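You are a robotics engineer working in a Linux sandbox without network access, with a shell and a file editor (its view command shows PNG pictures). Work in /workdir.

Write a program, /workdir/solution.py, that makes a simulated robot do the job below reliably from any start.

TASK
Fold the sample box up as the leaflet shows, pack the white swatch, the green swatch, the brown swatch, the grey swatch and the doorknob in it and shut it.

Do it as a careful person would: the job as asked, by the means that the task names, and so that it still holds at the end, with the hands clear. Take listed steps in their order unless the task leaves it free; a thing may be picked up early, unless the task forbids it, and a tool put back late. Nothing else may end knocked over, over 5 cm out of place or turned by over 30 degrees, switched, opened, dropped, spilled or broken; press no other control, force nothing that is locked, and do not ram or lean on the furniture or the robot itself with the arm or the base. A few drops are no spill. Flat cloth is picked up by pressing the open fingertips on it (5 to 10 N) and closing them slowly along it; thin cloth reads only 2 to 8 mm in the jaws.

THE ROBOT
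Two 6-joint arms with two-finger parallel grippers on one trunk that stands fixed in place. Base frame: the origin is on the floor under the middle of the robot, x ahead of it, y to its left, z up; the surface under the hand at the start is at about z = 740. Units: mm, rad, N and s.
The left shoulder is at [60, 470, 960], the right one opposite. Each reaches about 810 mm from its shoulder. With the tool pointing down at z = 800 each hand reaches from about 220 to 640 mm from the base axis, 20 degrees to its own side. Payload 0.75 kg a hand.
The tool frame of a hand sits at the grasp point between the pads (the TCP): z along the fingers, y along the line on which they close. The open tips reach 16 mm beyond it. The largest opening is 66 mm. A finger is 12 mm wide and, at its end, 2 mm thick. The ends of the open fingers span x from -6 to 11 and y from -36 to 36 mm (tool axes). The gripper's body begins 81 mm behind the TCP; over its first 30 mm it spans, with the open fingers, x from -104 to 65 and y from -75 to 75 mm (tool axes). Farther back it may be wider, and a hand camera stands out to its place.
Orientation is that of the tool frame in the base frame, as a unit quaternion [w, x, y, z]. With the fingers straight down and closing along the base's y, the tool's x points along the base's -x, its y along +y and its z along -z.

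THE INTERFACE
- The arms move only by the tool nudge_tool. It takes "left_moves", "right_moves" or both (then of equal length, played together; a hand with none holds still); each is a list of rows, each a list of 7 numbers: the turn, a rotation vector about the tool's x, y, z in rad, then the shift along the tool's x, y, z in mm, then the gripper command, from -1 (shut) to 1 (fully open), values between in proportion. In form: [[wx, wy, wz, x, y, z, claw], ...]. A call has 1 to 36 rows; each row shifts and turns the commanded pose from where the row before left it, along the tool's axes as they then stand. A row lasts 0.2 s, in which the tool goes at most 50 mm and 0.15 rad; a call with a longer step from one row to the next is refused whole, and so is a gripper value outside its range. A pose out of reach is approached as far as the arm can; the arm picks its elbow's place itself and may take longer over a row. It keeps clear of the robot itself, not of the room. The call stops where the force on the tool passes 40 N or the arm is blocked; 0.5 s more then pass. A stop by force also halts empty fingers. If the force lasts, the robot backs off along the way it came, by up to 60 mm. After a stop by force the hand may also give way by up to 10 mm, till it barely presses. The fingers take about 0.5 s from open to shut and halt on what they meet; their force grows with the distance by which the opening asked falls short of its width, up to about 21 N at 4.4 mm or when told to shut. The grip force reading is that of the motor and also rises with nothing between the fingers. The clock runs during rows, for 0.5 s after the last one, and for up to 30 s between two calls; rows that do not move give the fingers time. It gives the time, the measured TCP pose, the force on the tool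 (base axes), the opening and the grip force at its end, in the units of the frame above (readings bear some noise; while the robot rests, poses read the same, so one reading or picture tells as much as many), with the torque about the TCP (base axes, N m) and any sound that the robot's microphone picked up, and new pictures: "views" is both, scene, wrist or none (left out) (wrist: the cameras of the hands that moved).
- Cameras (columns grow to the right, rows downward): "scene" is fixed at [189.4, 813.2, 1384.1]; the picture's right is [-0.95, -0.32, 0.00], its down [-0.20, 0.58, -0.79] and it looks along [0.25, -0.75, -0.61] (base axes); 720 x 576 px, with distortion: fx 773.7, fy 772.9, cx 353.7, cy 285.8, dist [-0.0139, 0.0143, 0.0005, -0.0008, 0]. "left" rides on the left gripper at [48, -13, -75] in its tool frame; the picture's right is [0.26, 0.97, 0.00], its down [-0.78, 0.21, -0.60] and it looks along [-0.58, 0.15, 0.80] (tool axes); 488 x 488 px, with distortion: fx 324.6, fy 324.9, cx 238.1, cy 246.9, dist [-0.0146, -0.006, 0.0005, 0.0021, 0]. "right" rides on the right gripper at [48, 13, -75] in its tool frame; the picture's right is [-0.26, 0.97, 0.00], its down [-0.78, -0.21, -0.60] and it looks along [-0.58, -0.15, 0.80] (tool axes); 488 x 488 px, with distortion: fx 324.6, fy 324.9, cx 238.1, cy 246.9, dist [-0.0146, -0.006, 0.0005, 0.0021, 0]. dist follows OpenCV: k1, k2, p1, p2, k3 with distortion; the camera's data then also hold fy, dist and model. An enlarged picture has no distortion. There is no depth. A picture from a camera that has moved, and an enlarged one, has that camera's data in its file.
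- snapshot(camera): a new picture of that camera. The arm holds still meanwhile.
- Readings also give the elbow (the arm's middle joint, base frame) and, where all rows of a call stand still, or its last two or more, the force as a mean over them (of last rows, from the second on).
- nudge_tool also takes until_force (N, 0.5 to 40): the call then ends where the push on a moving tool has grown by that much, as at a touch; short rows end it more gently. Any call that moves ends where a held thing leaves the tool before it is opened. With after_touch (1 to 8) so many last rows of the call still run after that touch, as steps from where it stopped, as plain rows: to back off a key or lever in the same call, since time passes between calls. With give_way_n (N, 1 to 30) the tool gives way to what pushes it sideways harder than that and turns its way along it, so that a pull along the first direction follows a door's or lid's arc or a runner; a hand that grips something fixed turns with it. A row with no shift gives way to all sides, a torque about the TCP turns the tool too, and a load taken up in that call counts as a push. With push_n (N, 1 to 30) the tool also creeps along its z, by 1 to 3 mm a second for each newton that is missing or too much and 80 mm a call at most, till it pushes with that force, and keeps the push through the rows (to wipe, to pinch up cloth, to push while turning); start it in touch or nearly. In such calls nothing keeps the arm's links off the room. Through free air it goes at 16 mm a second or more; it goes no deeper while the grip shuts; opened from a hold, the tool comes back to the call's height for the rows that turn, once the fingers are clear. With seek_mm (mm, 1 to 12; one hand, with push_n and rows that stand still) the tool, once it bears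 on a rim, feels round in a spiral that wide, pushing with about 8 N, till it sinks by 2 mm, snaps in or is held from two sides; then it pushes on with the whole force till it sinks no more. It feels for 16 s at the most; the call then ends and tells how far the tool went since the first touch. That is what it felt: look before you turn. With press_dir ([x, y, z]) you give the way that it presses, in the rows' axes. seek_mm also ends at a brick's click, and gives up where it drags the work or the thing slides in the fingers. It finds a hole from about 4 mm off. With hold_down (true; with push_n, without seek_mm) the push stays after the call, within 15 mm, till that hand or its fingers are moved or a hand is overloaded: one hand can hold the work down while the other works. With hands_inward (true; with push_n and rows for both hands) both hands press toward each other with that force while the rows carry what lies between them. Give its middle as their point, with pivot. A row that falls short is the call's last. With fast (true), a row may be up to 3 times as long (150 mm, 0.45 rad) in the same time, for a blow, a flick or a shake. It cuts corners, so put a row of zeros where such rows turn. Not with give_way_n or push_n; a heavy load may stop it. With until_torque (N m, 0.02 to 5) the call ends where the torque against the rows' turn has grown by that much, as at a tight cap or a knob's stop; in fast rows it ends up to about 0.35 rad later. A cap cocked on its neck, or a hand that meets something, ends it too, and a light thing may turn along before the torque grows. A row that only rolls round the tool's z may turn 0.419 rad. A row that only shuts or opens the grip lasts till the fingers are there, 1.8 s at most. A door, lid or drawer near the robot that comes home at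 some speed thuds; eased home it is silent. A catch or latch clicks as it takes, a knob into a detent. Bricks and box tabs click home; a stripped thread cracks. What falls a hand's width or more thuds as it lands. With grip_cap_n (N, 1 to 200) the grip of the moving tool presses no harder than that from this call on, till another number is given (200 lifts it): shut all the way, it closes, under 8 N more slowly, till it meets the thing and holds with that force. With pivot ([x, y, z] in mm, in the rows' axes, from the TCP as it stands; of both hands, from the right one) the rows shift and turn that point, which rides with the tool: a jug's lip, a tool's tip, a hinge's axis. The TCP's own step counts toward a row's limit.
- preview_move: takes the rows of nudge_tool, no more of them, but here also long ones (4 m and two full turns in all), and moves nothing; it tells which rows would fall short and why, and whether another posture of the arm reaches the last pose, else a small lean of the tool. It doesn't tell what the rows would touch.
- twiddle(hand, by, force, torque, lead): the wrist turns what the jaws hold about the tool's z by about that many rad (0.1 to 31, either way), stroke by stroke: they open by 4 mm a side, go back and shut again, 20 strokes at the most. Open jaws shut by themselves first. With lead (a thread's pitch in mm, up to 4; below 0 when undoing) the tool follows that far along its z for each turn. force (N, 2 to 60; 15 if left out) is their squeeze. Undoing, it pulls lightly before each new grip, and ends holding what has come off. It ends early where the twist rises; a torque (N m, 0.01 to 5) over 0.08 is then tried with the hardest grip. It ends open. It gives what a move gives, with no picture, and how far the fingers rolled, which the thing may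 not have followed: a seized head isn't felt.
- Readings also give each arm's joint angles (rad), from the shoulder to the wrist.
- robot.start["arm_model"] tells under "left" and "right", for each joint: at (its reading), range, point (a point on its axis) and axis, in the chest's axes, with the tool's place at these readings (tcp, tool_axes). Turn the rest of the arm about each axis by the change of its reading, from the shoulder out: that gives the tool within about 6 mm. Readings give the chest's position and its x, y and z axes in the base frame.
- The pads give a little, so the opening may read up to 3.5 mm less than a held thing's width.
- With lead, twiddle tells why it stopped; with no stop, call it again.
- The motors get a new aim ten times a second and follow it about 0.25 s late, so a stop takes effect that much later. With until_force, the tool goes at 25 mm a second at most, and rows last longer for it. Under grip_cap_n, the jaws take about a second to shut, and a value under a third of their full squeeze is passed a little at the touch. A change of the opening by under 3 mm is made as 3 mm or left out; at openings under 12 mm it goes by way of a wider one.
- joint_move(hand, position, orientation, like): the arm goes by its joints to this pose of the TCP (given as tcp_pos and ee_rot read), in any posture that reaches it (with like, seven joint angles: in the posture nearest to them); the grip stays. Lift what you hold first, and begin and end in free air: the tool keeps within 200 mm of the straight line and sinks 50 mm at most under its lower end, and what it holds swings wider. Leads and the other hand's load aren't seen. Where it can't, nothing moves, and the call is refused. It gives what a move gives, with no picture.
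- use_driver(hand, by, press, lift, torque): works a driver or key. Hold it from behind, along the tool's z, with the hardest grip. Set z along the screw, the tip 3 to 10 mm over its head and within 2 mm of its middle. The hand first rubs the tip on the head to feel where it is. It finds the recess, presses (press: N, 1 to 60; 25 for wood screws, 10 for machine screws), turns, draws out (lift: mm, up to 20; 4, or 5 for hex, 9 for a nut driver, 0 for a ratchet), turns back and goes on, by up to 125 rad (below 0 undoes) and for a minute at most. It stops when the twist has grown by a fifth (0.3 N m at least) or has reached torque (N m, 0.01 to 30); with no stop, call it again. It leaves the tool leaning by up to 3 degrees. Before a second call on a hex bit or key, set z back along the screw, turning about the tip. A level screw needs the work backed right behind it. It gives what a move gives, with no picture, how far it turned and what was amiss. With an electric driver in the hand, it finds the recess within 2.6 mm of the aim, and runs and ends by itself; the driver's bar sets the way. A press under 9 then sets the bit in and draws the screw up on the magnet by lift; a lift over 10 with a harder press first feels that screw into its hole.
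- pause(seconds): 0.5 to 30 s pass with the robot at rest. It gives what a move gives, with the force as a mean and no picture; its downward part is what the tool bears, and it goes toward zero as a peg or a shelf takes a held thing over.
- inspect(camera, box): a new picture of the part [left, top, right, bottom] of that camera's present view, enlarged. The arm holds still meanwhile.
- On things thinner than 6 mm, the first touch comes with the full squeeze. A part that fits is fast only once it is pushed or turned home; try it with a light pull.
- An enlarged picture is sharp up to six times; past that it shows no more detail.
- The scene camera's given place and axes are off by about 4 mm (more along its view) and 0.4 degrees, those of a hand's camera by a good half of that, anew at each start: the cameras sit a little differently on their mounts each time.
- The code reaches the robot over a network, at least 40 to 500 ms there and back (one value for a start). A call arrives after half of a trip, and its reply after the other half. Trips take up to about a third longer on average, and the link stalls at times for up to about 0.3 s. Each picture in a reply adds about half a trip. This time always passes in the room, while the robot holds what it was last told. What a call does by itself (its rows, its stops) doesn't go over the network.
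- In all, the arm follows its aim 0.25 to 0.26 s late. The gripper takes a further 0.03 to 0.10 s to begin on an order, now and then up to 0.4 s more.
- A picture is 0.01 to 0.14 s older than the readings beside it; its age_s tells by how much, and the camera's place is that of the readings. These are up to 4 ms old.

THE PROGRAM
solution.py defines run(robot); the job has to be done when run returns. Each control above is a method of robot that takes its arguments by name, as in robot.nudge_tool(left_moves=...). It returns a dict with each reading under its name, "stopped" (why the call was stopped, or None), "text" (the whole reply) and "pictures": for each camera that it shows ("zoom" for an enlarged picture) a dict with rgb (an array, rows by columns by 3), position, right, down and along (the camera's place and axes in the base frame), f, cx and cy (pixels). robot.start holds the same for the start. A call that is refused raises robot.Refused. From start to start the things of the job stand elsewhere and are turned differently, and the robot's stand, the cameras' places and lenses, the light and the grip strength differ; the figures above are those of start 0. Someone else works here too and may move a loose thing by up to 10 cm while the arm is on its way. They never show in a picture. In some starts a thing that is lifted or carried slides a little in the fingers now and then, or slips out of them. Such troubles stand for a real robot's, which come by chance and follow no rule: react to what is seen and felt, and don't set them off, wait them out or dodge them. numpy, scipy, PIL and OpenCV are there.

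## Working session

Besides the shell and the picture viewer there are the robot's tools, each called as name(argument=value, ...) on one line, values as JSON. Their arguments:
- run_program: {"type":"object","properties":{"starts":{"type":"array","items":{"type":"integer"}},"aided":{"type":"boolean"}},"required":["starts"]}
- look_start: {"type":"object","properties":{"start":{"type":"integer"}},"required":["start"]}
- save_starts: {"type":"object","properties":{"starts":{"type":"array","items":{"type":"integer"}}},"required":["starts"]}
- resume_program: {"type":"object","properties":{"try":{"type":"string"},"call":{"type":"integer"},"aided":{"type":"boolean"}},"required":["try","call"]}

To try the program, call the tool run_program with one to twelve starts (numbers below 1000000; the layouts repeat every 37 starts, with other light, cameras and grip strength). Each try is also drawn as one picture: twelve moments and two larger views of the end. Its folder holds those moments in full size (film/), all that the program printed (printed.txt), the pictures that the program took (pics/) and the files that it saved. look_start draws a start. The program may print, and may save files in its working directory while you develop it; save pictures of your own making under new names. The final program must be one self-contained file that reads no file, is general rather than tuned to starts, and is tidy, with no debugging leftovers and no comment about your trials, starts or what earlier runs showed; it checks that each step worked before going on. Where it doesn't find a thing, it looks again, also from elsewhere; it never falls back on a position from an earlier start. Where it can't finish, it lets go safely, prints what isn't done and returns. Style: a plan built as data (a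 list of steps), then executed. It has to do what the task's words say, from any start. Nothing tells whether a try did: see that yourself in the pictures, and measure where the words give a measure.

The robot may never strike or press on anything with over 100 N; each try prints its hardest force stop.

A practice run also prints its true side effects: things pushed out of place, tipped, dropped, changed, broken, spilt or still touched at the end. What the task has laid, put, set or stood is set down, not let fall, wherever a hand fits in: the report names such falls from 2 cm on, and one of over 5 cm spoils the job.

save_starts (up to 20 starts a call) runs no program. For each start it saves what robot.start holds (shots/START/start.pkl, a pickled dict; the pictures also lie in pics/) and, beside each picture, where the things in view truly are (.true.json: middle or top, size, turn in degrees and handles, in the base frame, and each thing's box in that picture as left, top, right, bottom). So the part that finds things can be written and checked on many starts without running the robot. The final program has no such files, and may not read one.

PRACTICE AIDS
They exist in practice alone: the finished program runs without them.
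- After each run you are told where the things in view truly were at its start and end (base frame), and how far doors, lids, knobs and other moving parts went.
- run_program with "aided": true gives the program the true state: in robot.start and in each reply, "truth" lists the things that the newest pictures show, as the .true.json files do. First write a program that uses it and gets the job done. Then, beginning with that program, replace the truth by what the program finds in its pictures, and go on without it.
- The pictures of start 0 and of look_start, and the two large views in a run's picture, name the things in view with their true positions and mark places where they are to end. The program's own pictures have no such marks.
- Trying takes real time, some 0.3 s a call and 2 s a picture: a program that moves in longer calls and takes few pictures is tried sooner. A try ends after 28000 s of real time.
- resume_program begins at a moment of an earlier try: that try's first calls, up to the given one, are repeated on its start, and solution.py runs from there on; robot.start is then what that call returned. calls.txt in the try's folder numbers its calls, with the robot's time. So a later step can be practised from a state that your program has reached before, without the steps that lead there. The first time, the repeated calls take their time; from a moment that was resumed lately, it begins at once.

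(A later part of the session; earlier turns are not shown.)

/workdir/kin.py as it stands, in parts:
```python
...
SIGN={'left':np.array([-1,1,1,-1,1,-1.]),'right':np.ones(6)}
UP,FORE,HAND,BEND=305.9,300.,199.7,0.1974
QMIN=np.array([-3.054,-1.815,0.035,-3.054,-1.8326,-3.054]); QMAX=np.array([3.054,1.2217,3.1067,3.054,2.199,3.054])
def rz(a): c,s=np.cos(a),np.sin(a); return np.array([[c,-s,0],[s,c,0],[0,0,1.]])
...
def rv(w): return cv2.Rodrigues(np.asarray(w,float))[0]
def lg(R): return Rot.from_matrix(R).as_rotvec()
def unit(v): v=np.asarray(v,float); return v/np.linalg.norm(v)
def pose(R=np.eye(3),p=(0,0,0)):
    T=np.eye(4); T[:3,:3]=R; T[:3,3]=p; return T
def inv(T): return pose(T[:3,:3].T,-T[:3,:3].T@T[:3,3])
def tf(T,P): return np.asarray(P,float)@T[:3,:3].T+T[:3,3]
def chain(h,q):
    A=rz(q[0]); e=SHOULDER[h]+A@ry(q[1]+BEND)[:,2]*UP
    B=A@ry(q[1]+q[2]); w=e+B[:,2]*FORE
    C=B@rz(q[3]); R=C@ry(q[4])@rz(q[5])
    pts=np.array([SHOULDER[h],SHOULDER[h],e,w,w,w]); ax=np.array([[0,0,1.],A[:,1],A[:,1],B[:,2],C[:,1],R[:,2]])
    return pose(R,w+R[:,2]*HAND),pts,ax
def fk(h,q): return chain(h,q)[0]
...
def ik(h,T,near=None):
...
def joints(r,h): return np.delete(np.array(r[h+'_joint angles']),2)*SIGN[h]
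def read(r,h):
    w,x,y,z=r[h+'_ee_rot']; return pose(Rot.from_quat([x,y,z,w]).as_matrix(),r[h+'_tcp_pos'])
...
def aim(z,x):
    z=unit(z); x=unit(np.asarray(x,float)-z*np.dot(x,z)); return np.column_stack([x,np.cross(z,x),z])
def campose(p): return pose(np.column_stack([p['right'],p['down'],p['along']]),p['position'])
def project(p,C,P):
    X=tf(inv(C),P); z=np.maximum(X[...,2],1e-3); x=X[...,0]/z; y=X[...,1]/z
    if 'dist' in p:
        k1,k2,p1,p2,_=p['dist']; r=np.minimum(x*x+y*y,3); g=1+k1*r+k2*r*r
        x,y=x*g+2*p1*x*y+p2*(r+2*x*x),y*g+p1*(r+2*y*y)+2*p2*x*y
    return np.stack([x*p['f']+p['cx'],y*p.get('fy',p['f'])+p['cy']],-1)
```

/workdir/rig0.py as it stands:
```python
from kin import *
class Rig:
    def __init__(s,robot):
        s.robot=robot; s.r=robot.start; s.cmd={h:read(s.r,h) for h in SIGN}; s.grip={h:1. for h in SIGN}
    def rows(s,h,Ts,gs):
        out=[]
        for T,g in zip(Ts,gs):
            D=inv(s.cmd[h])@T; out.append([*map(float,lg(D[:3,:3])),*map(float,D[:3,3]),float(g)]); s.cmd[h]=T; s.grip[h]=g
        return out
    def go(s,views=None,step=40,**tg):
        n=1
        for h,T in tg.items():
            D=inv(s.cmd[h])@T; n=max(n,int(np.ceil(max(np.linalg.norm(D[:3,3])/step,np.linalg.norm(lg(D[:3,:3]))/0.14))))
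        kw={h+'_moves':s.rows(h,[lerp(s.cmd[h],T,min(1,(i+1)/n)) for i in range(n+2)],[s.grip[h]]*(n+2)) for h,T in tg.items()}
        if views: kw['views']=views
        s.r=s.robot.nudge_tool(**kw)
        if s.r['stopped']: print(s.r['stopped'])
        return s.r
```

View /tmp/a.png

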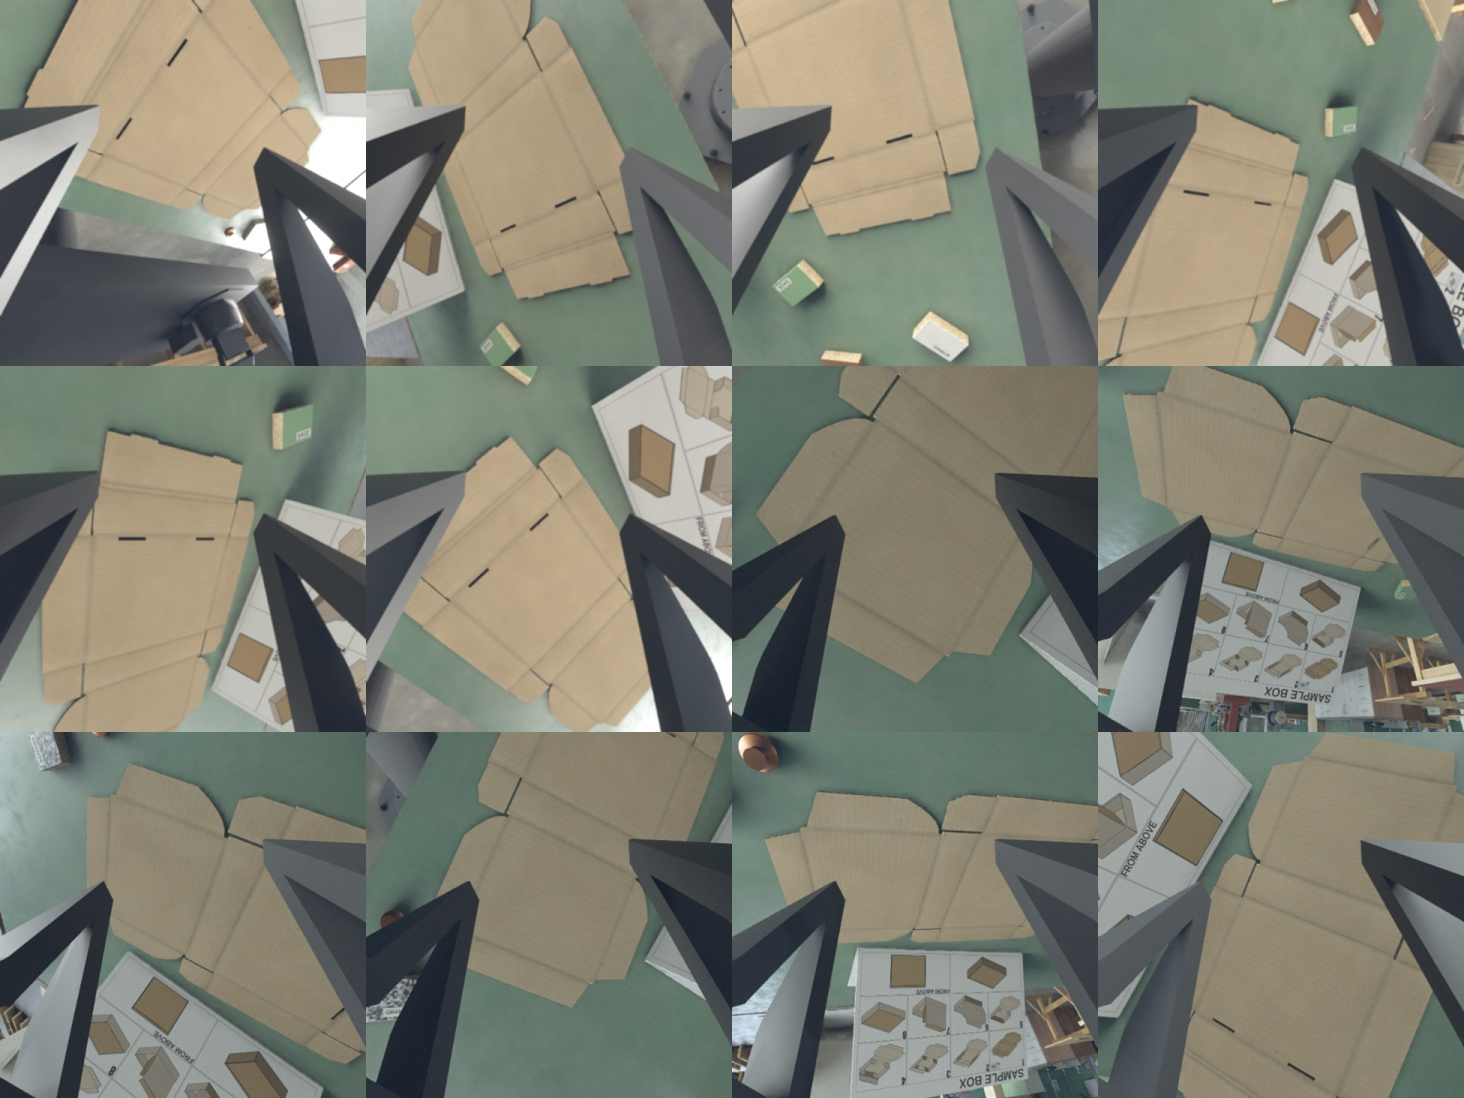

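```bash
cd /workdir; cat > vis.py <<'E'
from kin import *
HALF=[(0,199.6),(42,199.6),(44,203),(74,203),(76,199.6),(100.5,199.6),(103.5,142.8),(109.7,142.8),(109.7,149.3),(146,149.3),(155.5,130),(155.5,88.2),(157.5,88.2),
(157.5,-88.2),(155.5,-88.2),(155.5,-127),(146,-147),(110,-147),(110,-149),(123,-158),(136,-176),(144.5,-195),(144.5,-293),(102,-308),(102,-315.3),(96,-315.3),(85,-358),(0,-358)]
def outline(half=None):
    h=np.array(HALF if half is None else half,float); return np.vstack([h,(h*[-1,1])[-2:0:-1]])
def samples(poly,step=5.,minlen=10):
    P=[];N=[];I=[]
    for i,(a,b) in enumerate(zip(poly,np.roll(poly,-1,0))):
        L=np.linalg.norm(b-a)
        if L<minlen: continue
        d=(b-a)/L; k=max(1,int((L-4)/step))
        for t in (np.arange(k)+.5)/k: P.append(a+d*(2+t*(L-4))); N.append([-d[1],d[0]]); I.append(i)
    return np.array(P),np.array(N),np.array(I)
def redness(p):
    a=cv2.GaussianBlur(p['rgb'].astype('f4'),(0,0),0.8)
    return (a[...,0]-a[...,1])/(a.sum(-1)+20)
def grab(im,xy): return cv2.remap(im,xy[...,0].astype('f4'),xy[...,1].astype('f4'),cv2.INTER_LINEAR,borderMode=cv2.BORDER_CONSTANT,borderValue=np.nan)
def edges(im,xy,n,rng):
    t=np.arange(-rng-6,rng+6.01,0.5); v=grab(im,xy[:,None]+n[:,None]*t[None,:,None])
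    k=12
    ins=(v[:,:-2*k]+v[:,3:-2*k+3]+v[:,6:-2*k+6])/3; out=(v[:,2*k:]+v[:,2*k-3:-3]+v[:,2*k-6:-6])/3
    g=v[:,k-2:-k-2]-v[:,k+2:-k+2]
    sc=np.where((ins>0.018)&(out<-0.018),g,0); sc=np.nan_to_num(sc)
    tt=t[k:-k]; j=np.argmax(sc*(1-0.4*np.abs(tt)/rng),1); i=np.arange(len(xy))
    jj=np.clip(j[:,None]+np.arange(-3,4),0,len(tt)-1); w=np.nan_to_num(g[i[:,None],jj]); w=np.maximum(w-0.5*w.max(1,keepdims=True),0)+1e-9
    return (tt[jj]*w).sum(1)/w.sum(1), sc[i,j]>0.015
def fit_cam(p,C,B,half=None):
    im=redness(p); P2,N2,I=samples(outline(half)); N=np.c_[N2,0*N2[:,0]]
    C=inv(B)@C
    for rng in [45,45,30,20,12,8,5,3,3,2]:
        facing=((C[:2,3]-P2)*N2).sum(1)>0
        P=np.c_[P2,np.where(facing,0,3.)]
        xy=project(p,C,P); d=project(p,C,P+np.c_[N2[:,1],-N2[:,0],0*N2[:,0]])-xy; n=np.c_[-d[:,1],d[:,0]]; n/=np.linalg.norm(n,axis=1,keepdims=True)+1e-9
        n*=np.sign(((project(p,C,P+N)-xy)*n).sum(1))[:,None]
        e,ok=edges(im,xy,n,rng); ok&=tf(inv(C),P)[:,2]>30
        if ok.sum()<15: return None
        J=np.stack([((project(p,C@pose(rv(x[:3]*1e-4),x[3:]*.01),P)-xy)*n).sum(1) for x in np.eye(6)],1)/([1e-4]*3+[.01]*3)
        x=np.zeros(6); prior=np.diag([1/.05**2]*3+[1/15.**2]*3)*(rng/3)**2*(1 if rng>4 else .05)
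        for it in range(6):
            w=ok/(1+((e-J@x)/(rng/4))**2); H=J.T@(J*w[:,None]); x=np.linalg.solve(H+prior,J.T@(w*e))
        C=C@pose(rv(x[:3]),x[3:])
    res=e-J@x
    return dict(C=B@C,n=ok.sum(),rms=np.sqrt((res[ok]**2).mean()),H=H,res=res,ok=ok,I=I,xy=xy,mm=res/np.maximum(((project(p,C,P+N)-project(p,C,P))*n).sum(1),1e-3))
E
cat > cal1.py <<'E'
from vis import *
import pickle,collections
np.set_printoptions(precision=1,suppress=True,linewidth=200)
out={};acc=collections.defaultdict(list)
for s in (4,17,26):
    st,log=pickle.load(open(f'runs/005_start{s}/cal.pkl','rb'))
    T={t['name']:t for t in st['truth']}; b=T['sample box']
    d=np.array(T['sample box inner wall']['centre'])-np.array(T['sample box lid']['centre']); a=np.arctan2(d[1],d[0])-np.pi/2
    B=pose(rz(a),[*b['centre'][:2],740])
    for i,r in enumerate(log):
        h=r['h']; p=r['pictures'][h]; C=campose(p); f=fit_cam(p,C,B)
        if f is None: print('none'); continue
        Tr=read(r,h); Tt=f['C']@inv(C)@Tr; q=joints(r,h); qt=ik(h,Tt,q)
        out[s,i]=(h,q,Tr,Tt,inv(Tr)@C,f['H'],f['n'],f['rms'],ik(h,r['cmd'],q))
        for k in set(f['I'][f['ok']]): acc[k].append(np.median(f['mm'][f['ok']&(f['I']==k)]))
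        if s==17: print(s,i,h,f['n'],round(f['rms'],2),'dp',Tt[:3,3]-Tr[:3,3],'dR',np.degrees(lg(Tr[:3,:3].T@Tt[:3,:3])),'q',np.degrees(q).round(),'dq',np.degrees(qt-q))
pickle.dump(out,open('cal1.pkl','wb'))
O=outline()
for k in sorted(acc): print(O[k],len(acc[k]),round(np.median(acc[k]),2),end='; ')
E
python3 cal1.py
```

```text
17 0 left 95 0.16 dp [ 0.2 -4.5 -1.9] dR [-1.5  0.   1.1] q [-31.  20.  82. -16.  61. 126.] dq [-0.2 -0.2  1.  -1.1 -2.   1.7]
17 1 left 144 0.25 dp [ 3.4 -1.5 -3.2] dR [-0.2 -2.   1.2] q [-32.   5. 125. -50.  50.  10.] dq [-0.4 -0.2  0.9 -0.8 -2.8  1.7]
17 2 left 77 0.17 dp [ 4.6  1.4 -1.8] dR [-0.   2.1  0.8] q [ -42.   31.   63.  -10.   79. -127.] dq [ 1.1 -0.5  1.4 -1.9 -1.9  2.5]
17 3 left 109 0.13 dp [-4.6 -7.9 -3.1] dR [-0.5 -1.7  1.5] q [-59.  24.  89.  20.  53.  10.] dq [-0.9 -0.   1.   0.8 -2.5 -0.1]
17 4 left 186 0.26 dp [ 2.5 -1.3 -0.1] dR [ 1.4 -0.3  1.2] q [-58.   4. 114. -25.  25. -80.] dq [-0.1 -0.   0.7 -0.3 -2.1  1.4]
17 5 left 69 0.15 dp [ 1.4 -1.2 -0.3] dR [0.4 1.5 1. ] q [ -43.   34.   74.  -14.   63. -133.] dq [ 0.2 -0.6  1.3 -1.  -2.   1.7]
17 6 left 77 0.31 dp [1.9 2.3 1.5] dR [1.6 2.4 0.8] q [ -52.   29.   82.   -5.   57. -111.] dq [ 1.  -1.5  2.8 -2.4 -3.3  3.1]
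17 7 left 107 0.14 dp [-1.5 -3.6 -3.3] dR [ 1.5 -0.   1.5] q [-65.  18.  93.  10.  53. -91.] dq [-0.3 -0.2  1.2  0.2 -2.4  0.9]
17 8 left 101 0.26 dp [ 2.  -1.3 -0.6] dR [1.1 1.1 1.1] q [ -51.   16.   88.  -13.   60. -105.] dq [ 0.4 -0.5  1.2 -1.1 -2.   2.1]
17 9 left 103 0.27 dp [ 3.4 -3.8  1.1] dR [ 1.1 -0.7  1. ] q [-50.  16.  99. -14.  43. -49.] dq [-0.   0.1 -0.  -0.1 -1.4  1. ]
17 10 left 143 0.22 dp [-2.5 -6.1  1. ] dR [ 1.2 -0.7  1.4] q [-63.  11. 115.  23.  31. -56.] dq [-0.4  0.1  0.1  0.4 -1.4  0.5]
17 11 left 185 0.15 dp [-2.5 -7.  -6.5] dR [-0.1 -1.8  1.9] q [-63.   8.  95.  28.  87.  16.] dq [-0.6 -0.1  1.1 -0.4 -2.5  0.8]
17 12 left 125 0.2 dp [-1.3 -6.1 -6.8] dR [ 0.2 -1.6  2. ] q [-69.  26.  77.  36. 101.   3.] dq [-0.3  0.1  0.6 -0.5 -2.1  1.2]
17 13 left 169 0.25 dp [ 1.1 -3.8 -1.1] dR [1.4 0.6 1.5] q [-59.  43.  39. -11.  79. -93.] dq [ 0.  -0.6  1.6 -0.5 -2.5  1.8]
17 14 left 177 0.19 dp [-1.8 -6.3 -6.5] dR [ 0.1 -1.7  2. ] q [-72.  26.  79.  37.  98.   9.] dq [-0.4  0.2  0.3 -0.7 -1.8  1.4]
17 15 left 118 0.22 dp [-0.  -5.1 -5.6] dR [ 1.  -1.6  1.6] q [-49.  31.  77. -24.  80. -30.] dq [-0.4 -0.3  1.5 -0.4 -3.1  1.8]
17 16 left 170 0.19 dp [-3.1 -6.6 -6.6] dR [-0.  -1.7  1.8] q [-67.  22.  89.  35.  81.  10.] dq [-0.5  0.2  0.6 -0.4 -2.2  1. ]
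17 17 left 139 0.25 dp [-0.2 -6.6 -2.7] dR [ 0.4 -1.6  1.6] q [-50.  25.  88.   3.  70.   3.] dq [-0.3 -0.1  0.4 -0.6 -2.   1.4]
17 18 left 109 0.21 dp [-6.1 -7.2 -3.8] dR [-1.7 -1.   1.4] q [-44.  22.  82.  20.  70.  63.] dq [-1.  -0.9  2.4  0.2 -2.8 -0.1]
17 19 left 164 0.25 dp [ 0.3 -5.4 -3.4] dR [ 1.4 -0.2  1.8] q [-62.  37.  46.  -1.  99. -68.] dq [-0.1 -0.1  0.8 -0.4 -2.1  1.7]
17 20 left 112 0.98 dp [ 19.6  16.4 -12.7] dR [-0.9 -7.3 -2.8] q [-50.  22.  78.  32.  70.  78.] dq [ 6.1 -0.8  1.8 -8.8 -5.9  5.6]
17 21 left 106 0.22 dp [-1.1 -6.5  0.8] dR [ 1.1 -0.7  1.3] q [-61.  15. 103.  18.  44. -49.] dq [-0.3  0.1 -0.2 -0.1 -1.2  1.1]
17 22 left 172 0.24 dp [ 1.8 -4.8 -2.5] dR [ 1.2 -1.3  1.5] q [-45.   1. 104. -16.  68. -33.] dq [-0.2 -0.1  0.9 -0.5 -2.5  1.6]
17 23 left 190 0.26 dp [ 1.  -1.8 -0.7] dR [1.4 0.2 1.2] q [ -60.    7.  107.  -19.   29. -100.] dq [-0.2 -0.1  0.9 -0.  -2.2  1.1]
17 24 right 47 0.51 dp [-11.2  -1.4 -10.9] dR [ 2.7 -3.4  1.6] q [10. 23. 96. 43. 74. 29.] dq [ 1.6 -1.9  3.4 -3.5 -3.6  3.2]
17 25 right 116 0.32 dp [-8.2 15.7  8.4] dR [-3.1 -3.8  1.5] q [ 75.   4. 110. -33.  61.  87.] dq [ 3.1 -0.2  0.  -4.3 -1.4  6.1]
17 26 right 109 0.25 dp [ 3.9 13.8  6.8] dR [ 1.9 -3.6  0.3] q [ 37.  -3. 133. -34.  47.  16.] dq [ 2.6 -0.7  0.1 -3.6 -1.3  4.9]
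17 27 right 55 0.4 dp [ 2.8 17.3  6.2] dR [3.3 4.  2.8] q [ 46.  29.  87. -34.  81. -86.] dq [ 2.5  0.1 -0.5 -3.6 -1.2  5.2]
17 28 right 146 0.33 dp [2.4 9.7 7.5] dR [ 1.5 -3.9  1.5] q [ 59.  -9. 114. -12.  67.  28.] dq [ 2.4 -0.3 -0.4 -3.7 -1.5  5.3]
17 29 right 77 0.2 dp [ 5.8 15.6  7.3] dR [ 1.5 -4.1  4. ] q [ 58.  31.  77. -27.  98.  38.] dq [ 1.8  1.1 -3.  -3.2  0.2  4.1]
17 30 right 123 0.43 dp [ 2.3 11.3  5.8] dR [ 1.1 -5.1  3.2] q [ 60.  18.  93. -21.  89.  41.] dq [ 2.2 -0.4 -0.1 -3.5 -1.5  5. ]
17 31 right 115 0.73 dp [-44.1 -20.8 -48.2] dR [13.5 -7.5  0.3] q [ 50.  -8. 110. -14.  74. -21.] dq [ 12.2 -11.2  24.1 -17.  -17.2  23.5]
17 32 right 134 0.35 dp [1.9 8.8 2.8] dR [ 2.7 -4.2  4.1] q [ 57.  30.  70. -11. 104.  25.] dq [ 2.  -0.3 -0.2 -3.5 -1.8  5.1]
17 33 right 114 0.21 dp [ 0.7 13.   7.9] dR [ 3.5 -3.8  3. ] q [ 57.  28.  80. -27.  86.  10.] dq [ 2.3 -0.5  0.1 -3.7 -1.7  5.1]
17 34 right 87 0.41 dp [-10.5   3.7  -7.4] dR [-0.8 -3.3  0.7] q [32. 24. 88. 45. 58. 79.] dq [ 2.4 -1.4  2.4 -3.5 -3.6  4. ]
17 35 right 107 0.74 dp [-95.5 -12.3 -25.6] dR [ 14.4 -10.    8.7] q [ 56.  11. 100. -31.  96.  -6.] dq [ 21.  -11.4  23.8  -5.4  -7.4  30.7]
17 36 right 93 0.28 dp [ -9.9   0.7 -10.9] dR [ 2.1 -4.2  2.1] q [ 8. 10. 98. 43. 79. 42.] dq [ 2.2 -2.2  3.1 -4.1 -3.8  4.1]
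17 37 right 87 0.24 dp [3.1 7.  7.4] dR [ 2.9 -3.5  1.7] q [ 42.  -5. 111. -18.  69.   9.] dq [ 2.4 -0.9  0.5 -4.1 -1.7  5.5]
17 38 right 85 0.36 dp [-3.3 14.2  3.3] dR [5.9 0.3 5.1] q [ 59.  44.  55. -32. 106. -39.] dq [ 2.8 -0.2  0.8 -4.  -2.1  6.5]
17 39 right 136 0.3 dp [ 2.6 10.5  4.9] dR [ 3.1 -3.6  1.8] q [ 56.   9. 105. -14.  73.  13.] dq [ 2.5 -0.4  0.  -3.9 -1.8  5.3]
17 40 right 126 0.28 dp [1.2 6.4 4.6] dR [ 1.3 -3.2  0.4] q [ 47. -19. 133.  -0.  51.  23.] dq [ 2.9 -0.7  0.3 -4.4 -1.8  6. ]
17 41 right 163 0.31 dp [-11.5  18.4   7.3] dR [ 1.3  2.9 -0.4] q [  40.   15.  102.  -17.   27. -133.] dq [ 3.2 -0.9  1.2 -7.5 -2.1  8.9]
17 42 right 112 0.74 dp [-75.3 -18.3 -94.7] dR [ 18.8 -12.9   7.3] q [ 56. -20. 127. -34.  84.  -3.] dq [ 36.4   0.6  29.9 -11.2  -7.4  55.5]
17 43 right 86 0.99 dp [-12.7 -52.  -53.2] dR [ 12.3 -14.   -5.1] q [ 49.  11. 109. -14.  70.  -7.] dq [  0.2  -9.   27.5 -20.9 -31.5  13.6]
17 44 right 70 0.61 dp [ 0.9 16.1  9.9] dR [3.7 2.6 4.6] q [ 57.  45.  47. -40. 104. -74.] dq [ 2.   1.6 -3.6 -3.7  0.1  3.9]
17 45 right 75 0.22 dp [ 4.1 -5.4 -1.8] dR [ 4.8 -0.1  2.4] q [  6. -20. 122.   4.  83. -27.] dq [ 2.2 -0.7  0.8 -4.1 -2.2  5. ]
17 46 right 97 0.27 dp [-3.2 16.5  9.4] dR [4.9 2.6 4.2] q [ 53.  39.  57. -40.  96. -64.] dq [ 2.6 -0.2  0.1 -4.1 -1.3  5.7]
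17 47 right 89 0.79 dp [-38.2 -25.6 117.8] dR [ 2.1 -2.8 -0.9] q [ 38.   9.  97. -26.  92. -30.] dq [  0.9 -13.2  -6.8  -1.5  14.7  -9.2]
[  0.  199.6] 78 0.07; [ 44. 203.] 76 -0.32; [ 76.  199.6] 76 -0.01; [100.5 199.6] 86 0.38; [109.7 149.3] 82 -0.03; [146.  149.3] 84 -0.39; [155.5 130. ] 85 0.08; [157.5  88.2] 121 -0.03; [155.5 -88.2] 98 0.09; [ 155.5 -127. ] 91 -0.2; [ 146. -147.] 95 -0.13; [ 110. -149.] 66 -0.47; [ 123. -158.] 99 -0.63; [ 136. -176.] 98 -0.39; [ 144.5 -195. ] 96 0.19; [ 144.5 -293. ] 71 -0.04; [  96.  -315.3] 66 0.24; [  85. -358.] 65 -0.04; [   0. -358.] 49 -0.03; [ -85. -358.] 25 0.37; [-102. -308.] 33 0.04; [-144.5 -293. ] 52 0.14; [-144.5 -195. ] 46 -0.51; [-136. -176.] 54 -0.69; [-123. -158.] 54 -0.32; [-110. -147.] 58 -0.11; [-146. -147.] 48 -0.27; [-155.5 -127. ] 54 0.02; [-157.5  -88.2] 99 -0.0; [-155.5   88.2] 60 0.04; [-155.5  130. ] 53 -0.35; [-146.   149.3] 69 0.06; [-103.5  142.8] 65 0.21; [-100.5  199.6] 65 0.13; [-74. 203.] 67 -0.27; [-42.  199.6] 76 0.09; 
```

```bash
cd /workdir; sed -i 's/(44,203),(74,203)/(44,202.7),(74,202.7)/; s/(100.5,199.6),(103.5,142.8)/(100.8,199.6),(103.8,142.8)/; s/(146,149.3),(155.5,130)/(145.6,149.3),(155.5,129.5)/; s/(110,-149),(123,-158),(136,-176)/(110,-149.5),(122.7,-158.3),(135.3,-176.2)/' vis.py
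sed -i 's/return dict(C=B@C,/return dict(P=P[ok],q=(xy+n*e[:,None])[ok],nn=n[ok],C=B@C,/' vis.py
cat > cal2.py <<'E'
from vis import *
import pickle,collections
np.set_printoptions(precision=2,suppress=True,linewidth=200)
o1=pickle.load(open('cal1.pkl','rb')); data={}
for s in (4,17,26):
    st,log=pickle.load(open(f'runs/005_start{s}/cal.pkl','rb'))
    T={t['name']:t for t in st['truth']}; b=T['sample box']
    d=np.array(T['sample box inner wall']['centre'])-np.array(T['sample box lid']['centre']); a=np.arctan2(d[1],d[0])-np.pi/2
    B=pose(rz(a),[*b['centre'][:2],740])
    for h in SIGN:
        dq=np.median([ik(h,v[3],v[1])-v[1] for k,v in o1.items() if k[0]==s and v[0]==h and v[7]<.45 and ik(h,v[3],v[1]) is not None],0)
        print(s,h,np.degrees(dq)); L=[]; prev=None
        for i,r in enumerate(log):
            if r['h']!=h: continue
            p=r['pictures'][h]; Tr=read(r,h); M=inv(Tr)@campose(p); q=joints(r,h); q2=ik(h,Tr,q)
            f=fit_cam(p,fk(h,q2+dq)@M,B)
            if f is not None and f['rms']<.5: L.append(dict(q=q2,M=M,P=f['P'],xy=f['q'],n=f['nn'],p={k:v for k,v in p.items() if k!='rgb'},qc=ik(h,r['cmd'],q),C=f['C'],dq=q2-q,prev=prev))
            prev=q2
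        print(len(L),np.degrees(np.mean([l['dq'] for l in L],0)),np.degrees(np.std([l['dq'] for l in L],0)),'cmd-q',np.degrees(np.median([abs(l['qc']-l['q']) for l in L],0)))
        data[s,h]=(B,dq,L)
pickle.dump(data,open('cal2.pkl','wb'))
E
python3 cal2.py
cat > cal3.py <<'E'
from vis import *
import pickle
from scipy.optimize import least_squares
np.set_printoptions(precision=2,suppress=True,linewidth=200)
data=pickle.load(open('cal2.pkl','rb'))
def grav(h,q):
    T,p,a=chain(h,q); m=[(0.8,(p[1]+p[2])/2,2),(0.9,(p[2]+p[3])/2,3),(0.9,tf(T,[-10,0,-115]),6)]
    t=np.zeros(6)
    for w,c,k in m: t[:k]+=(np.cross(c-p[:k],[0,0,-9.81*w])*a[:k]).sum(1)/1000
    return t
for (s,h),(B,dq,L) in data.items():
  for l in L: l['g']=grav(h,l['q']); l['s']=np.sign(l['qc']-l['q'])
  for name,use in [('off',[0,0,0]),('grav',[1,0,0]),('grav+sgn',[1,1,0]),('all',[1,1,1])]:
    def cam(x,l):
        q=l['q']+x[:6]+use[0]*x[12:18]*l['g']+use[1]*x[18:24]*np.tanh(l['g']/.05)+use[2]*x[24:30]*l['s']
        return fk(h,q)@l['M']@pose(rv(x[6:9]),x[9:12]*500)
    def res(x):
        BB=B@pose(rz(x[30]),[x[31]*500,x[32]*500,0])
        return np.concatenate([((project(l['p'],cam(x,l),tf(BB,l['P'][::2]))-l['xy'][::2])*l['n'][::2]).sum(1) for l in L]+[x[6:12]/.004*2,x[12:30]/.01*2,x[30:]/.001*2])
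    r=least_squares(res,np.r_[dq,np.zeros(27)],method='lm'); x=r.x
    print(s,h,name,'rms %.2f'%np.sqrt((r.fun**2).mean()),'off',np.degrees(x[:6]),*(['cam',np.degrees(x[6:9]),x[9:12]*500,'\n    c',np.degrees(x[12:18]),'b',np.degrees(x[18:24]),'s',np.degrees(x[24:30])] if name in('all','grav') else []))
E
python3 cal3.py
```

```text
4 left [ 0.36 -0.4   0.04 -2.27 -0.41 -4.92]
24 [-0.   -0.06  0.09  0.04 -0.01 -0.03] [0.05 0.05 0.07 0.07 0.09 0.08] cmd-q [0.24 0.5  0.43 0.38 0.23 0.36]
4 right [-1.79 -1.88  2.31  7.43 -2.23  2.39]
24 [ 0.   -0.08  0.08 -0.03 -0.02  0.07] [0.04 0.05 0.08 0.08 0.1  0.07] cmd-q [0.18 0.47 0.3  0.31 0.25 0.25]
17 left [-0.3  -0.1   0.9  -0.42 -2.15  1.38]
23 [ 0.   -0.08  0.12  0.01 -0.05 -0.06] [0.03 0.06 0.07 0.08 0.09 0.09] cmd-q [0.26 0.79 0.4  0.48 0.31 0.37]
17 right [ 2.45 -0.42  0.12 -3.85 -1.66  5.23]
23 [-0.   -0.1   0.12  0.02 -0.08  0.01] [0.05 0.06 0.06 0.07 0.08 0.08] cmd-q [0.21 0.37 0.41 0.25 0.17 0.28]
26 left [-0.43  1.31 -1.    3.46  1.95 -0.44]
22 [-0.01 -0.08  0.09  0.03 -0.04 -0.07] [0.05 0.05 0.07 0.09 0.08 0.09] cmd-q [0.18 0.63 0.43 0.34 0.14 0.31]
26 right [-0.63  0.4  -0.31  0.09  0.82 -0.41]
24 [ 0.   -0.08  0.09  0.02 -0.03  0.04] [0.05 0.05 0.07 0.08 0.08 0.1 ] cmd-q [0.23 0.43 0.28 0.3  0.21 0.36]
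4 left off rms 0.49 off [ 0.3   0.16 -0.39 -1.98 -0.64 -5.  ]
4 left grav rms 0.44 off [ 0.26 -0.09 -0.19 -1.97 -0.64 -5.09] cam [-0.05 -0.11 -0.08] [-0.73 -0.65 -0.7 ] 
    c [ 0.    0.02 -0.01  0.26 -0.09 -0.1 ] b [0. 0. 0. 0. 0. 0.] s [0. 0. 0. 0. 0. 0.]
4 left grav+sgn rms 0.44 off [ 0.26 -0.09 -0.19 -1.97 -0.64 -5.09]
4 left all rms 0.40 off [ 0.27 -0.15 -0.07 -1.94 -0.62 -5.07] cam [-0.09 -0.12 -0.09] [-0.65 -0.85 -0.98] 
    c [ 0.    0.03 -0.03  0.18 -0.06 -0.01] b [ 0.    0.    0.   -0.01 -0.01 -0.08] s [0.01 0.02 0.   0.07 0.03 0.04]
4 right off rms 1.13 off [-1.89 -0.37 -0.25  6.81 -1.13  1.88]
4 right grav rms 0.95 off [-1.88 -1.64  1.    6.77 -1.2   1.96] cam [0.18 0.12 0.06] [ 1.23 -2.4   2.23] 
    c [ 0.    0.08 -0.14  0.75  0.23 -0.25] b [0. 0. 0. 0. 0. 0.] s [0. 0. 0. 0. 0. 0.]
4 right grav+sgn rms 0.95 off [-1.88 -1.63  0.91  6.78 -1.22  1.95]
4 right all rms 0.94 off [-1.86 -1.56  1.09  6.77 -1.25  1.97] cam [0.18 0.15 0.09] [ 1.04 -2.31  2.14] 
    c [ 0.    0.07 -0.15  0.65  0.16 -0.02] b [ 0.   -0.    0.    0.01 -0.02 -0.05] s [ 0.02 -0.01 -0.02 -0.01 -0.03 -0.05]
17 left off rms 0.41 off [-0.11 -0.13  0.45 -0.61 -1.82  1.78]
17 left grav rms 0.37 off [-0.13 -0.38  0.45 -0.59 -1.85  1.74] cam [-0.17  0.06  0.07] [-0.69  1.04  2.36] 
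    c [ 0.    0.02  0.04  0.08 -0.15  0.04] b [0. 0. 0. 0. 0. 0.] s [0. 0. 0. 0. 0. 0.]
17 left grav+sgn rms 0.37 off [-0.13 -0.37  0.47 -0.59 -1.84  1.73]
17 left all rms 0.37 off [-0.13 -0.39  0.54 -0.6  -1.87  1.72] cam [-0.17  0.08  0.08] [-0.77  1.04  2.39] 
    c [ 0.    0.02  0.02  0.1  -0.2   0.  ] b [ 0.    0.   -0.   -0.    0.02  0.  ] s [ 0.    0.   -0.01 -0.   -0.02  0.02]
17 right off rms 0.87 off [ 2.13  0.09 -0.19 -4.21 -2.12  4.81]
17 right grav rms 0.73 off [ 2.21 -0.58  0.59 -4.3  -2.04  4.89] cam [0.2  0.15 0.13] [-1.7   1.27  1.23] 
    c [ 0.    0.03 -0.11  0.72  0.12  0.45] b [0. 0. 0. 0. 0. 0.] s [0. 0. 0. 0. 0. 0.]
17 right grav+sgn rms 0.69 off [ 2.21 -0.85  0.83 -4.33 -1.99  4.93]
17 right all rms 0.67 off [ 2.2  -0.88  0.73 -4.31 -2.    4.93] cam [0.23 0.12 0.11] [-1.37  1.34  1.68] 
    c [ 0.    0.05 -0.12  0.39  0.1   0.05] b [0.   0.   0.   0.19 0.03 0.24] s [ 0.    0.02 -0.    0.02 -0.02 -0.  ]
26 left off rms 0.61 off [-0.61  0.86 -0.61  3.    1.93 -0.57]
26 left grav rms 0.54 off [-0.55  1.62 -0.91  2.92  2.03 -0.46] cam [-0.29  0.25  0.18] [0.64 1.18 0.65] 
    c [ 0.   -0.06 -0.02 -0.49 -0.05 -0.24] b [0. 0. 0. 0. 0. 0.] s [0. 0. 0. 0. 0. 0.]
26 left grav+sgn rms 0.49 off [-0.54  1.52 -1.    2.93  1.98 -0.42]
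26 left all rms 0.43 off [-0.55  1.5  -1.01  2.75  1.96 -0.43] cam [-0.25  0.27  0.19] [0.58 1.61 0.96] 
    c [ 0.   -0.04  0.01 -0.45  0.5  -0.03] b [ 0.    0.    0.   -0.02 -0.15 -0.13] s [-0.01 -0.02  0.   -0.2   0.03 -0.01]
26 right off rms 0.66 off [-0.06 -0.19  0.13 -0.23  1.23  0.45]
26 right grav rms 0.65 off [-0.08 -0.   -0.21 -0.21  1.23  0.42] cam [0.03 0.17 0.14] [-1.36 -0.4   2.57] 
    c [ 0.   -0.01  0.06 -0.12 -0.08 -0.05] b [0. 0. 0. 0. 0. 0.] s [0. 0. 0. 0. 0. 0.]
26 right grav+sgn rms 0.63 off [-0.09  0.2  -0.4  -0.17  1.19  0.41]
26 right all rms 0.60 off [-0.09  0.28 -0.37 -0.18  1.19  0.43] cam [0.02 0.16 0.14] [-1.41 -0.51  2.4 ] 
    c [ 0.   -0.03  0.08 -0.02  0.06  0.02] b [ 0.    0.    0.   -0.07 -0.05 -0.03] s [-0.01 -0.02 -0.01 -0.04 -0.02 -0.04]
```

```bash
cd /workdir; cat > cal4.py <<'E'
from kin import *
import pickle
np.set_printoptions(precision=4,suppress=True,linewidth=200)
A=[]
for s in range(40):
    d=pickle.load(open(f'shots/{s}/start.pkl','rb'))
    for h in SIGN:
        m=d['arm_model'][h]; P=np.array(m['point']); q=np.delete(m['at'],2)*SIGN[h]
        u=P[3]-P[1]; f=P[5]-P[3]; t=np.array(m['tcp'])-P[5]
        T=fk(h,q); p=d['pictures'][h]; M=inv(read(d,h))@campose(p)
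        A.append([np.linalg.norm(u),np.arccos(u[2]/np.linalg.norm(u))*np.sign(u[0])-q[1],np.linalg.norm(f),np.arccos(f[2]/np.linalg.norm(f))-q[1]-q[2],np.linalg.norm(t),*(T[:3,3]-m['tcp']-[0,0,960]),*(T[:3,3]-d[h+'_tcp_pos']),*M[:3,3]*[1,SIGN[h][0],1],p['f'],p['cx'],p['cy']])
A=np.array(A); print(A.mean(0)); print(A.std(0))
E
python3 cal4.py
cat > cal5.py <<'E'
from vis import *
import kin,pickle
from scipy.optimize import least_squares
np.set_printoptions(precision=2,suppress=True,linewidth=200)
data=pickle.load(open('cal2.pkl','rb'))
for (s,h),(B,dq,L) in data.items():
  for name,use in [('gain',[1,0,0]),('len',[0,1,0]),('f',[0,0,1]),('all',[1,1,1])]:
    qm=np.mean([l['q'] for l in L],0)
    def cam(x,l):
        q=l['q']+x[:6]+use[0]*x[12:18]*np.sin(l['q']-qm)+use[0]*x[18:24]*(1-np.cos(l['q']-qm))
        T,p,a=chain(h,q); T[:3,3]+=use[1]*(x[24]*(p[2]-p[1])+x[25]*(p[3]-p[2])+[0,0,x[26]*300])
        return T@l['M']@pose(rv(x[6:9]),x[9:12]*500)
    def res(x):
        BB=B@pose(rz(x[30]),[x[31]*500,x[32]*500,0]); p=dict(L[0]['p']); p['f']*=1+use[2]*x[27]; p['fy']*=1+use[2]*x[27]; p['cx']+=use[2]*x[28]*300; p['cy']+=use[2]*x[29]*300
        return np.concatenate([((project(p,cam(x,l),tf(BB,l['P'][::2]))-l['xy'][::2])*l['n'][::2]).sum(1) for l in L]+[x[6:12]/.004*2,x[12:30]/.02*2,x[30:]/.004*2])
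    r=least_squares(res,np.r_[dq,np.zeros(27)],method='lm'); x=r.x
    print(s,h,name,'rms %.2f'%np.sqrt((r.fun**2).mean()),*(['off',np.degrees(x[:6]),'cam',np.degrees(x[6:9]),x[9:12]*500,'\n    c',np.degrees(x[12:18]),'b',np.degrees(x[18:24]),'s',300*x[24:30],'B',np.degrees(x[30]).round(2),x[31:]*500] if name in('all',) else []))
E
python3 cal5.py
```

```text
[305.8557   0.196  300.0009  -0.     199.7443   0.2075   0.0405  -0.1244   0.2063   0.0342  -0.1207  47.6252  12.6056 -74.3305 324.6    238.1    246.9   ]
[0.03   0.0001 0.0423 0.0002 0.0214 0.0826 0.2821 0.0817 0.123  0.2896 0.1295 0.9732 0.9437 0.4676 0.     0.     0.    ]
4 left gain rms 0.34
4 left len rms 0.37
4 left f rms 0.37
4 left all rms 0.33 off [ 0.3  -0.13 -0.27 -1.97 -0.59 -5.03] cam [-0.02 -0.05 -0.03] [-1.06 -0.49 -0.93] 
    c [ 0.16  0.16  0.04 -0.08  0.01 -0.02] b [-0.08 -0.19  0.12  0.09  0.2   0.  ] s [-0.28 -0.01 -1.04  1.21  0.2  -0.04] B -0.07 [ 2.36 -0.29]
4 right gain rms 0.66
4 right len rms 0.66
4 right f rms 0.76
4 right all rms 0.56 off [-1.87 -0.52 -0.67  6.79 -0.9   1.92] cam [ 0.17 -0.01 -0.02] [ 1.36 -0.64 -0.58] 
    c [ 0.3   0.51  0.48 -0.14  0.23  0.01] b [-0.26 -0.19  0.14 -0.12  0.21  0.05] s [-5.54 -5.37 -3.13 -0.89 -0.54 -0.23] B 0.23 [1.74 0.86]
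17 left gain rms 0.28
17 left len rms 0.29
17 left f rms 0.28
17 left all rms 0.26 off [-0.07 -0.23  0.46 -0.57 -1.81  1.92] cam [-0.12  0.07  0.07] [-0.82  1.19  1.73] 
    c [0.17 0.16 0.08 0.05 0.07 0.02] b [-0.22 -0.08 -0.05  0.22  0.11 -0.04] s [-1.27 -1.16 -0.95  0.72 -0.3  -0.51] B -0.23 [1.33 0.9 ]
17 right gain rms 0.45
17 right len rms 0.48
17 right f rms 0.51
17 right all rms 0.42 off [ 2.06 -0.35 -0.24 -4.29 -1.96  4.6 ] cam [ 0.12 -0.03  0.01] [-2.69  2.23  0.67] 
    c [ 0.09  0.23  0.07 -0.15 -0.06 -0.06] b [-0.05  0.04  0.03 -0.19  0.06 -0.05] s [-1.65 -0.78 -2.07 -0.09 -1.28  0.88] B 0.54 [ 4.45 -0.96]
26 left gain rms 0.43
26 left len rms 0.48
26 left f rms 0.47
26 left all rms 0.41 off [-0.62  0.74 -0.38  2.94  1.8  -0.48] cam [-0.09  0.13  0.08] [0.75 0.61 0.14] 
    c [-0.3  -0.45 -0.27  0.06 -0.1   0.05] b [-0.1   0.22  0.16  0.11  0.41 -0.18] s [ 0.89  0.6  -0.69  0.66 -0.61 -1.24] B 0.21 [-2.75  0.68]
26 right gain rms 0.49
26 right len rms 0.50
26 right f rms 0.53
26 right all rms 0.47 off [-0.08  0.   -0.01 -0.2   1.23  0.5 ] cam [0.09 0.18 0.16] [-1.38 -0.41  1.83] 
    c [-0.21 -0.21 -0.07 -0.03 -0.1  -0.05] b [-0.11  0.37 -0.05  0.03 -0.24  0.02] s [-1.72 -0.61  0.57 -0.49 -0.26 -0.65] B -0.27 [-3.44 -1.39]
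```

```bash
cd /workdir; sed -i 's/UP,FORE,HAND,BEND=305.9,300.,199.7,0.1974/UP,FORE,HAND,BEND=305.86,300.,199.74,0.196/' kin.py
cat > solution.py <<'E'
import sys; sys.path.insert(0,'/workdir')
from rig0 import *
import pickle
def run(robot):
    g=Rig(robot); sp=robot.start['pictures']['scene']; C=campose(sp)
    g.go(right=pose(aim([0,0,-1],[-1,0,0]),[330,-380,1000]))
    p=np.array([400,230,860.]); d=unit(p-C[:3,3]); z=np.array([0.1,.55,-1]); z=unit(z-d*(z@d))
    out=[]
    for x,gr in [(-d,1),(-d,-1),(np.cross(d,z),-1)]:
        if ik('left',pose(aim(z,x),p))[5]**2>7: x=-x
        g.grip['left']=gr
        g.go(left=pose(aim(z,x),p)); r=g.go(left=pose(aim(z,x),p))
        T=read(r,'left')
        for c,w in [(-25,60),(-90,130)]:
            u=project(sp,C,tf(T,[0,0,c])); out.append((T,robot.inspect(camera='scene',box=[int(u[0]-w*1.25),int(u[1]-w),int(u[0]+w*1.25),int(u[1]+w)])['pictures']['zoom']))
    pickle.dump(out,open('f.pkl','wb'))
E
```

```text
(no output)
```

run_program(starts=[0])

```text
start 0: the program ran to its end; ended at 16 s after 13 calls; force stops 0; side effects: none; picture: runs/006_start0/film.png
truly, at the start (base frame, mm): sample box middle [403.0, 48.0, 741.0], turned 162.0 degrees; white swatch middle [587.0, 275.0, 749.0], turned 50.0 degrees; sample box inside top [402.0, 47.0, 743.0], turned 162.0 degrees; green swatch middle [374.0, 354.0, 749.0], turned -99.0 degrees; brown swatch middle [550.0, 411.0, 749.0], turned 48.0 degrees; grey swatch middle [320.0, -428.0, 749.0], turned -66.0 degrees; doorknob middle [465.0, -490.0, 751.0], turned -36.0 degrees; sample box back wall middle [367.0, -63.0, 741.0], turned to -0.0 degrees (shut 90.0, open 0.0); sample box right front ear middle [313.0, 200.0, 741.0], turned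 to -0.0 degrees (shut 90.0, open 0.0); sample box lid middle [333.0, -170.0, 741.0], turned to 0.0 degrees (shut 90.0, open 0.0); sample box right side middle [277.0, 89.0, 741.0], turned to 0.0 degrees (shut 90.0, open 0.0); sample box right back ear middle [241.0, -23.0, 741.0], turned to 0.0 degrees (shut 90.0, open 0.0); sample box right lid wing middle [216.0, -136.0, 741.0], turned to 0.0 degrees (shut 90.0, open 0.0); sample box front wall middle [439.0, 160.0, 741.0], turned to -0.0 degrees (shut 90.0, open 0.0); sample box wall top middle [447.0, 187.0, 741.0], turned to -0.0 degrees (shut 90.0, open 0.0); sample box inner wall middle [456.0, 214.0, 741.0], turned to -0.0 degrees (shut 90.0, open 0.0)
truly, at the end (base frame, mm): sample box middle [403.0, 48.0, 741.0], turned 162.0 degrees; white swatch middle [587.0, 275.0, 749.0], turned 50.0 degrees; sample box inside top [402.0, 47.0, 743.0], turned 162.0 degrees; green swatch middle [374.0, 354.0, 749.0], turned -99.0 degrees; brown swatch middle [550.0, 411.0, 749.0], turned 48.0 degrees; grey swatch middle [320.0, -428.0, 749.0], turned -66.0 degrees; doorknob middle [465.0, -490.0, 751.0], turned -36.0 degrees; sample box inner wall middle [456.0, 214.0, 741.0], turned to -0.0 degrees (shut 90.0, open 0.0); sample box wall top middle [447.0, 187.0, 741.0], turned to -0.0 degrees (shut 90.0, open 0.0); sample box front wall middle [439.0, 160.0, 741.0], turned to -0.0 degrees (shut 90.0, open 0.0); sample box right front ear middle [313.0, 200.0, 741.0], turned to -0.0 degrees (shut 90.0, open 0.0); sample box right side middle [277.0, 89.0, 741.0], turned to 0.0 degrees (shut 90.0, open 0.0); sample box left front ear middle [564.0, 120.0, 741.0], turned to -0.0 degrees (shut 90.0, open 0.0); sample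 box lid flap middle [300.0, -273.0, 741.0], turned to 0.0 degrees (shut 90.0, open 0.0); sample box left side middle [529.0, 8.0, 741.0], turned to 0.0 degrees (shut 90.0, open 0.0); sample box back wall middle [367.0, -63.0, 741.0], turned to -0.0 degrees (shut 90.0, open 0.0)
truly, parts that move: sample box back wall turns from 90 (shut) to 0 (open) degrees: -0 at the start, -0 to -0 on the way, -0 at the end; sample box right front ear turns from 90 (shut) to 0 (open) degrees: -0 at the start, -0 to -0 on the way, -0 at the end; sample box lid turns from 90 (shut) to 0 (open) degrees: 0 at the start, 0 to 0 on the way, 0 at the end; sample box right side turns from 90 (shut) to 0 (open) degrees: 0 at the start, 0 to 0 on the way, 0 at the end; sample box right back ear turns from 90 (shut) to 0 (open) degrees: 0 at the start, 0 to 0 on the way, 0 at the end; sample box right lid wing turns from 90 (shut) to 0 (open) degrees: 0 at the start, 0 to 0 on the way, 0 at the end; sample box front wall turns from 90 (shut) to 0 (open) degrees: -0 at the start, -0 to -0 on the way, -0 at the end; sample box wall top turns from 90 (shut) to 0 (open) degrees: -0 at the start, -0 to -0 on the way, -0 at the end
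```

```bash
cd /workdir; cat > fv.py <<'E'
from vis import *
import pickle,glob
o=pickle.load(open(sorted(glob.glob('runs/*/f.pkl'))[-1],'rb')); rows=[]
for k,(S,z0,z1,w) in enumerate([(5,-90,30,55),(2,-220,40,137.5)]):
    ims=[]
    for j in range(3):
        T,p=o[2*j+k]; a,b=np.meshgrid(np.arange(-w,w,1/S),np.arange(z0,z1,1/S))
        P=np.stack([0*a,a,b] if j<2 else [a,0*a,b],-1)
        im=np.nan_to_num(grab(p['rgb'][...,::-1].astype('f4'),project(p,campose(p),tf(T,P))))
        im=(255*(im.clip(0,255)/255)**.6).astype('u1')
        for t in range(-200,41,20):
            cv2.putText(im,str(t),(0,int((t-z0)*S)+4),0,.4,(0,0,255)); cv2.line(im,(30,int((t-z0)*S)),(45,int((t-z0)*S)),(0,0,255))
        for t in range(-120,121,20):
            cv2.putText(im,str(t),(int((t+w)*S)-8,im.shape[0]-12),0,.4,(0,0,255)); cv2.line(im,(int((t+w)*S),im.shape[0]-10),(int((t+w)*S),im.shape[0]),(0,0,255))
        ims.append(im)
    rows.append(np.hstack(ims))
cv2.imwrite('/tmp/a.png',np.vstack(rows))
E
python3 fv.py
```

```text
(no output)
```

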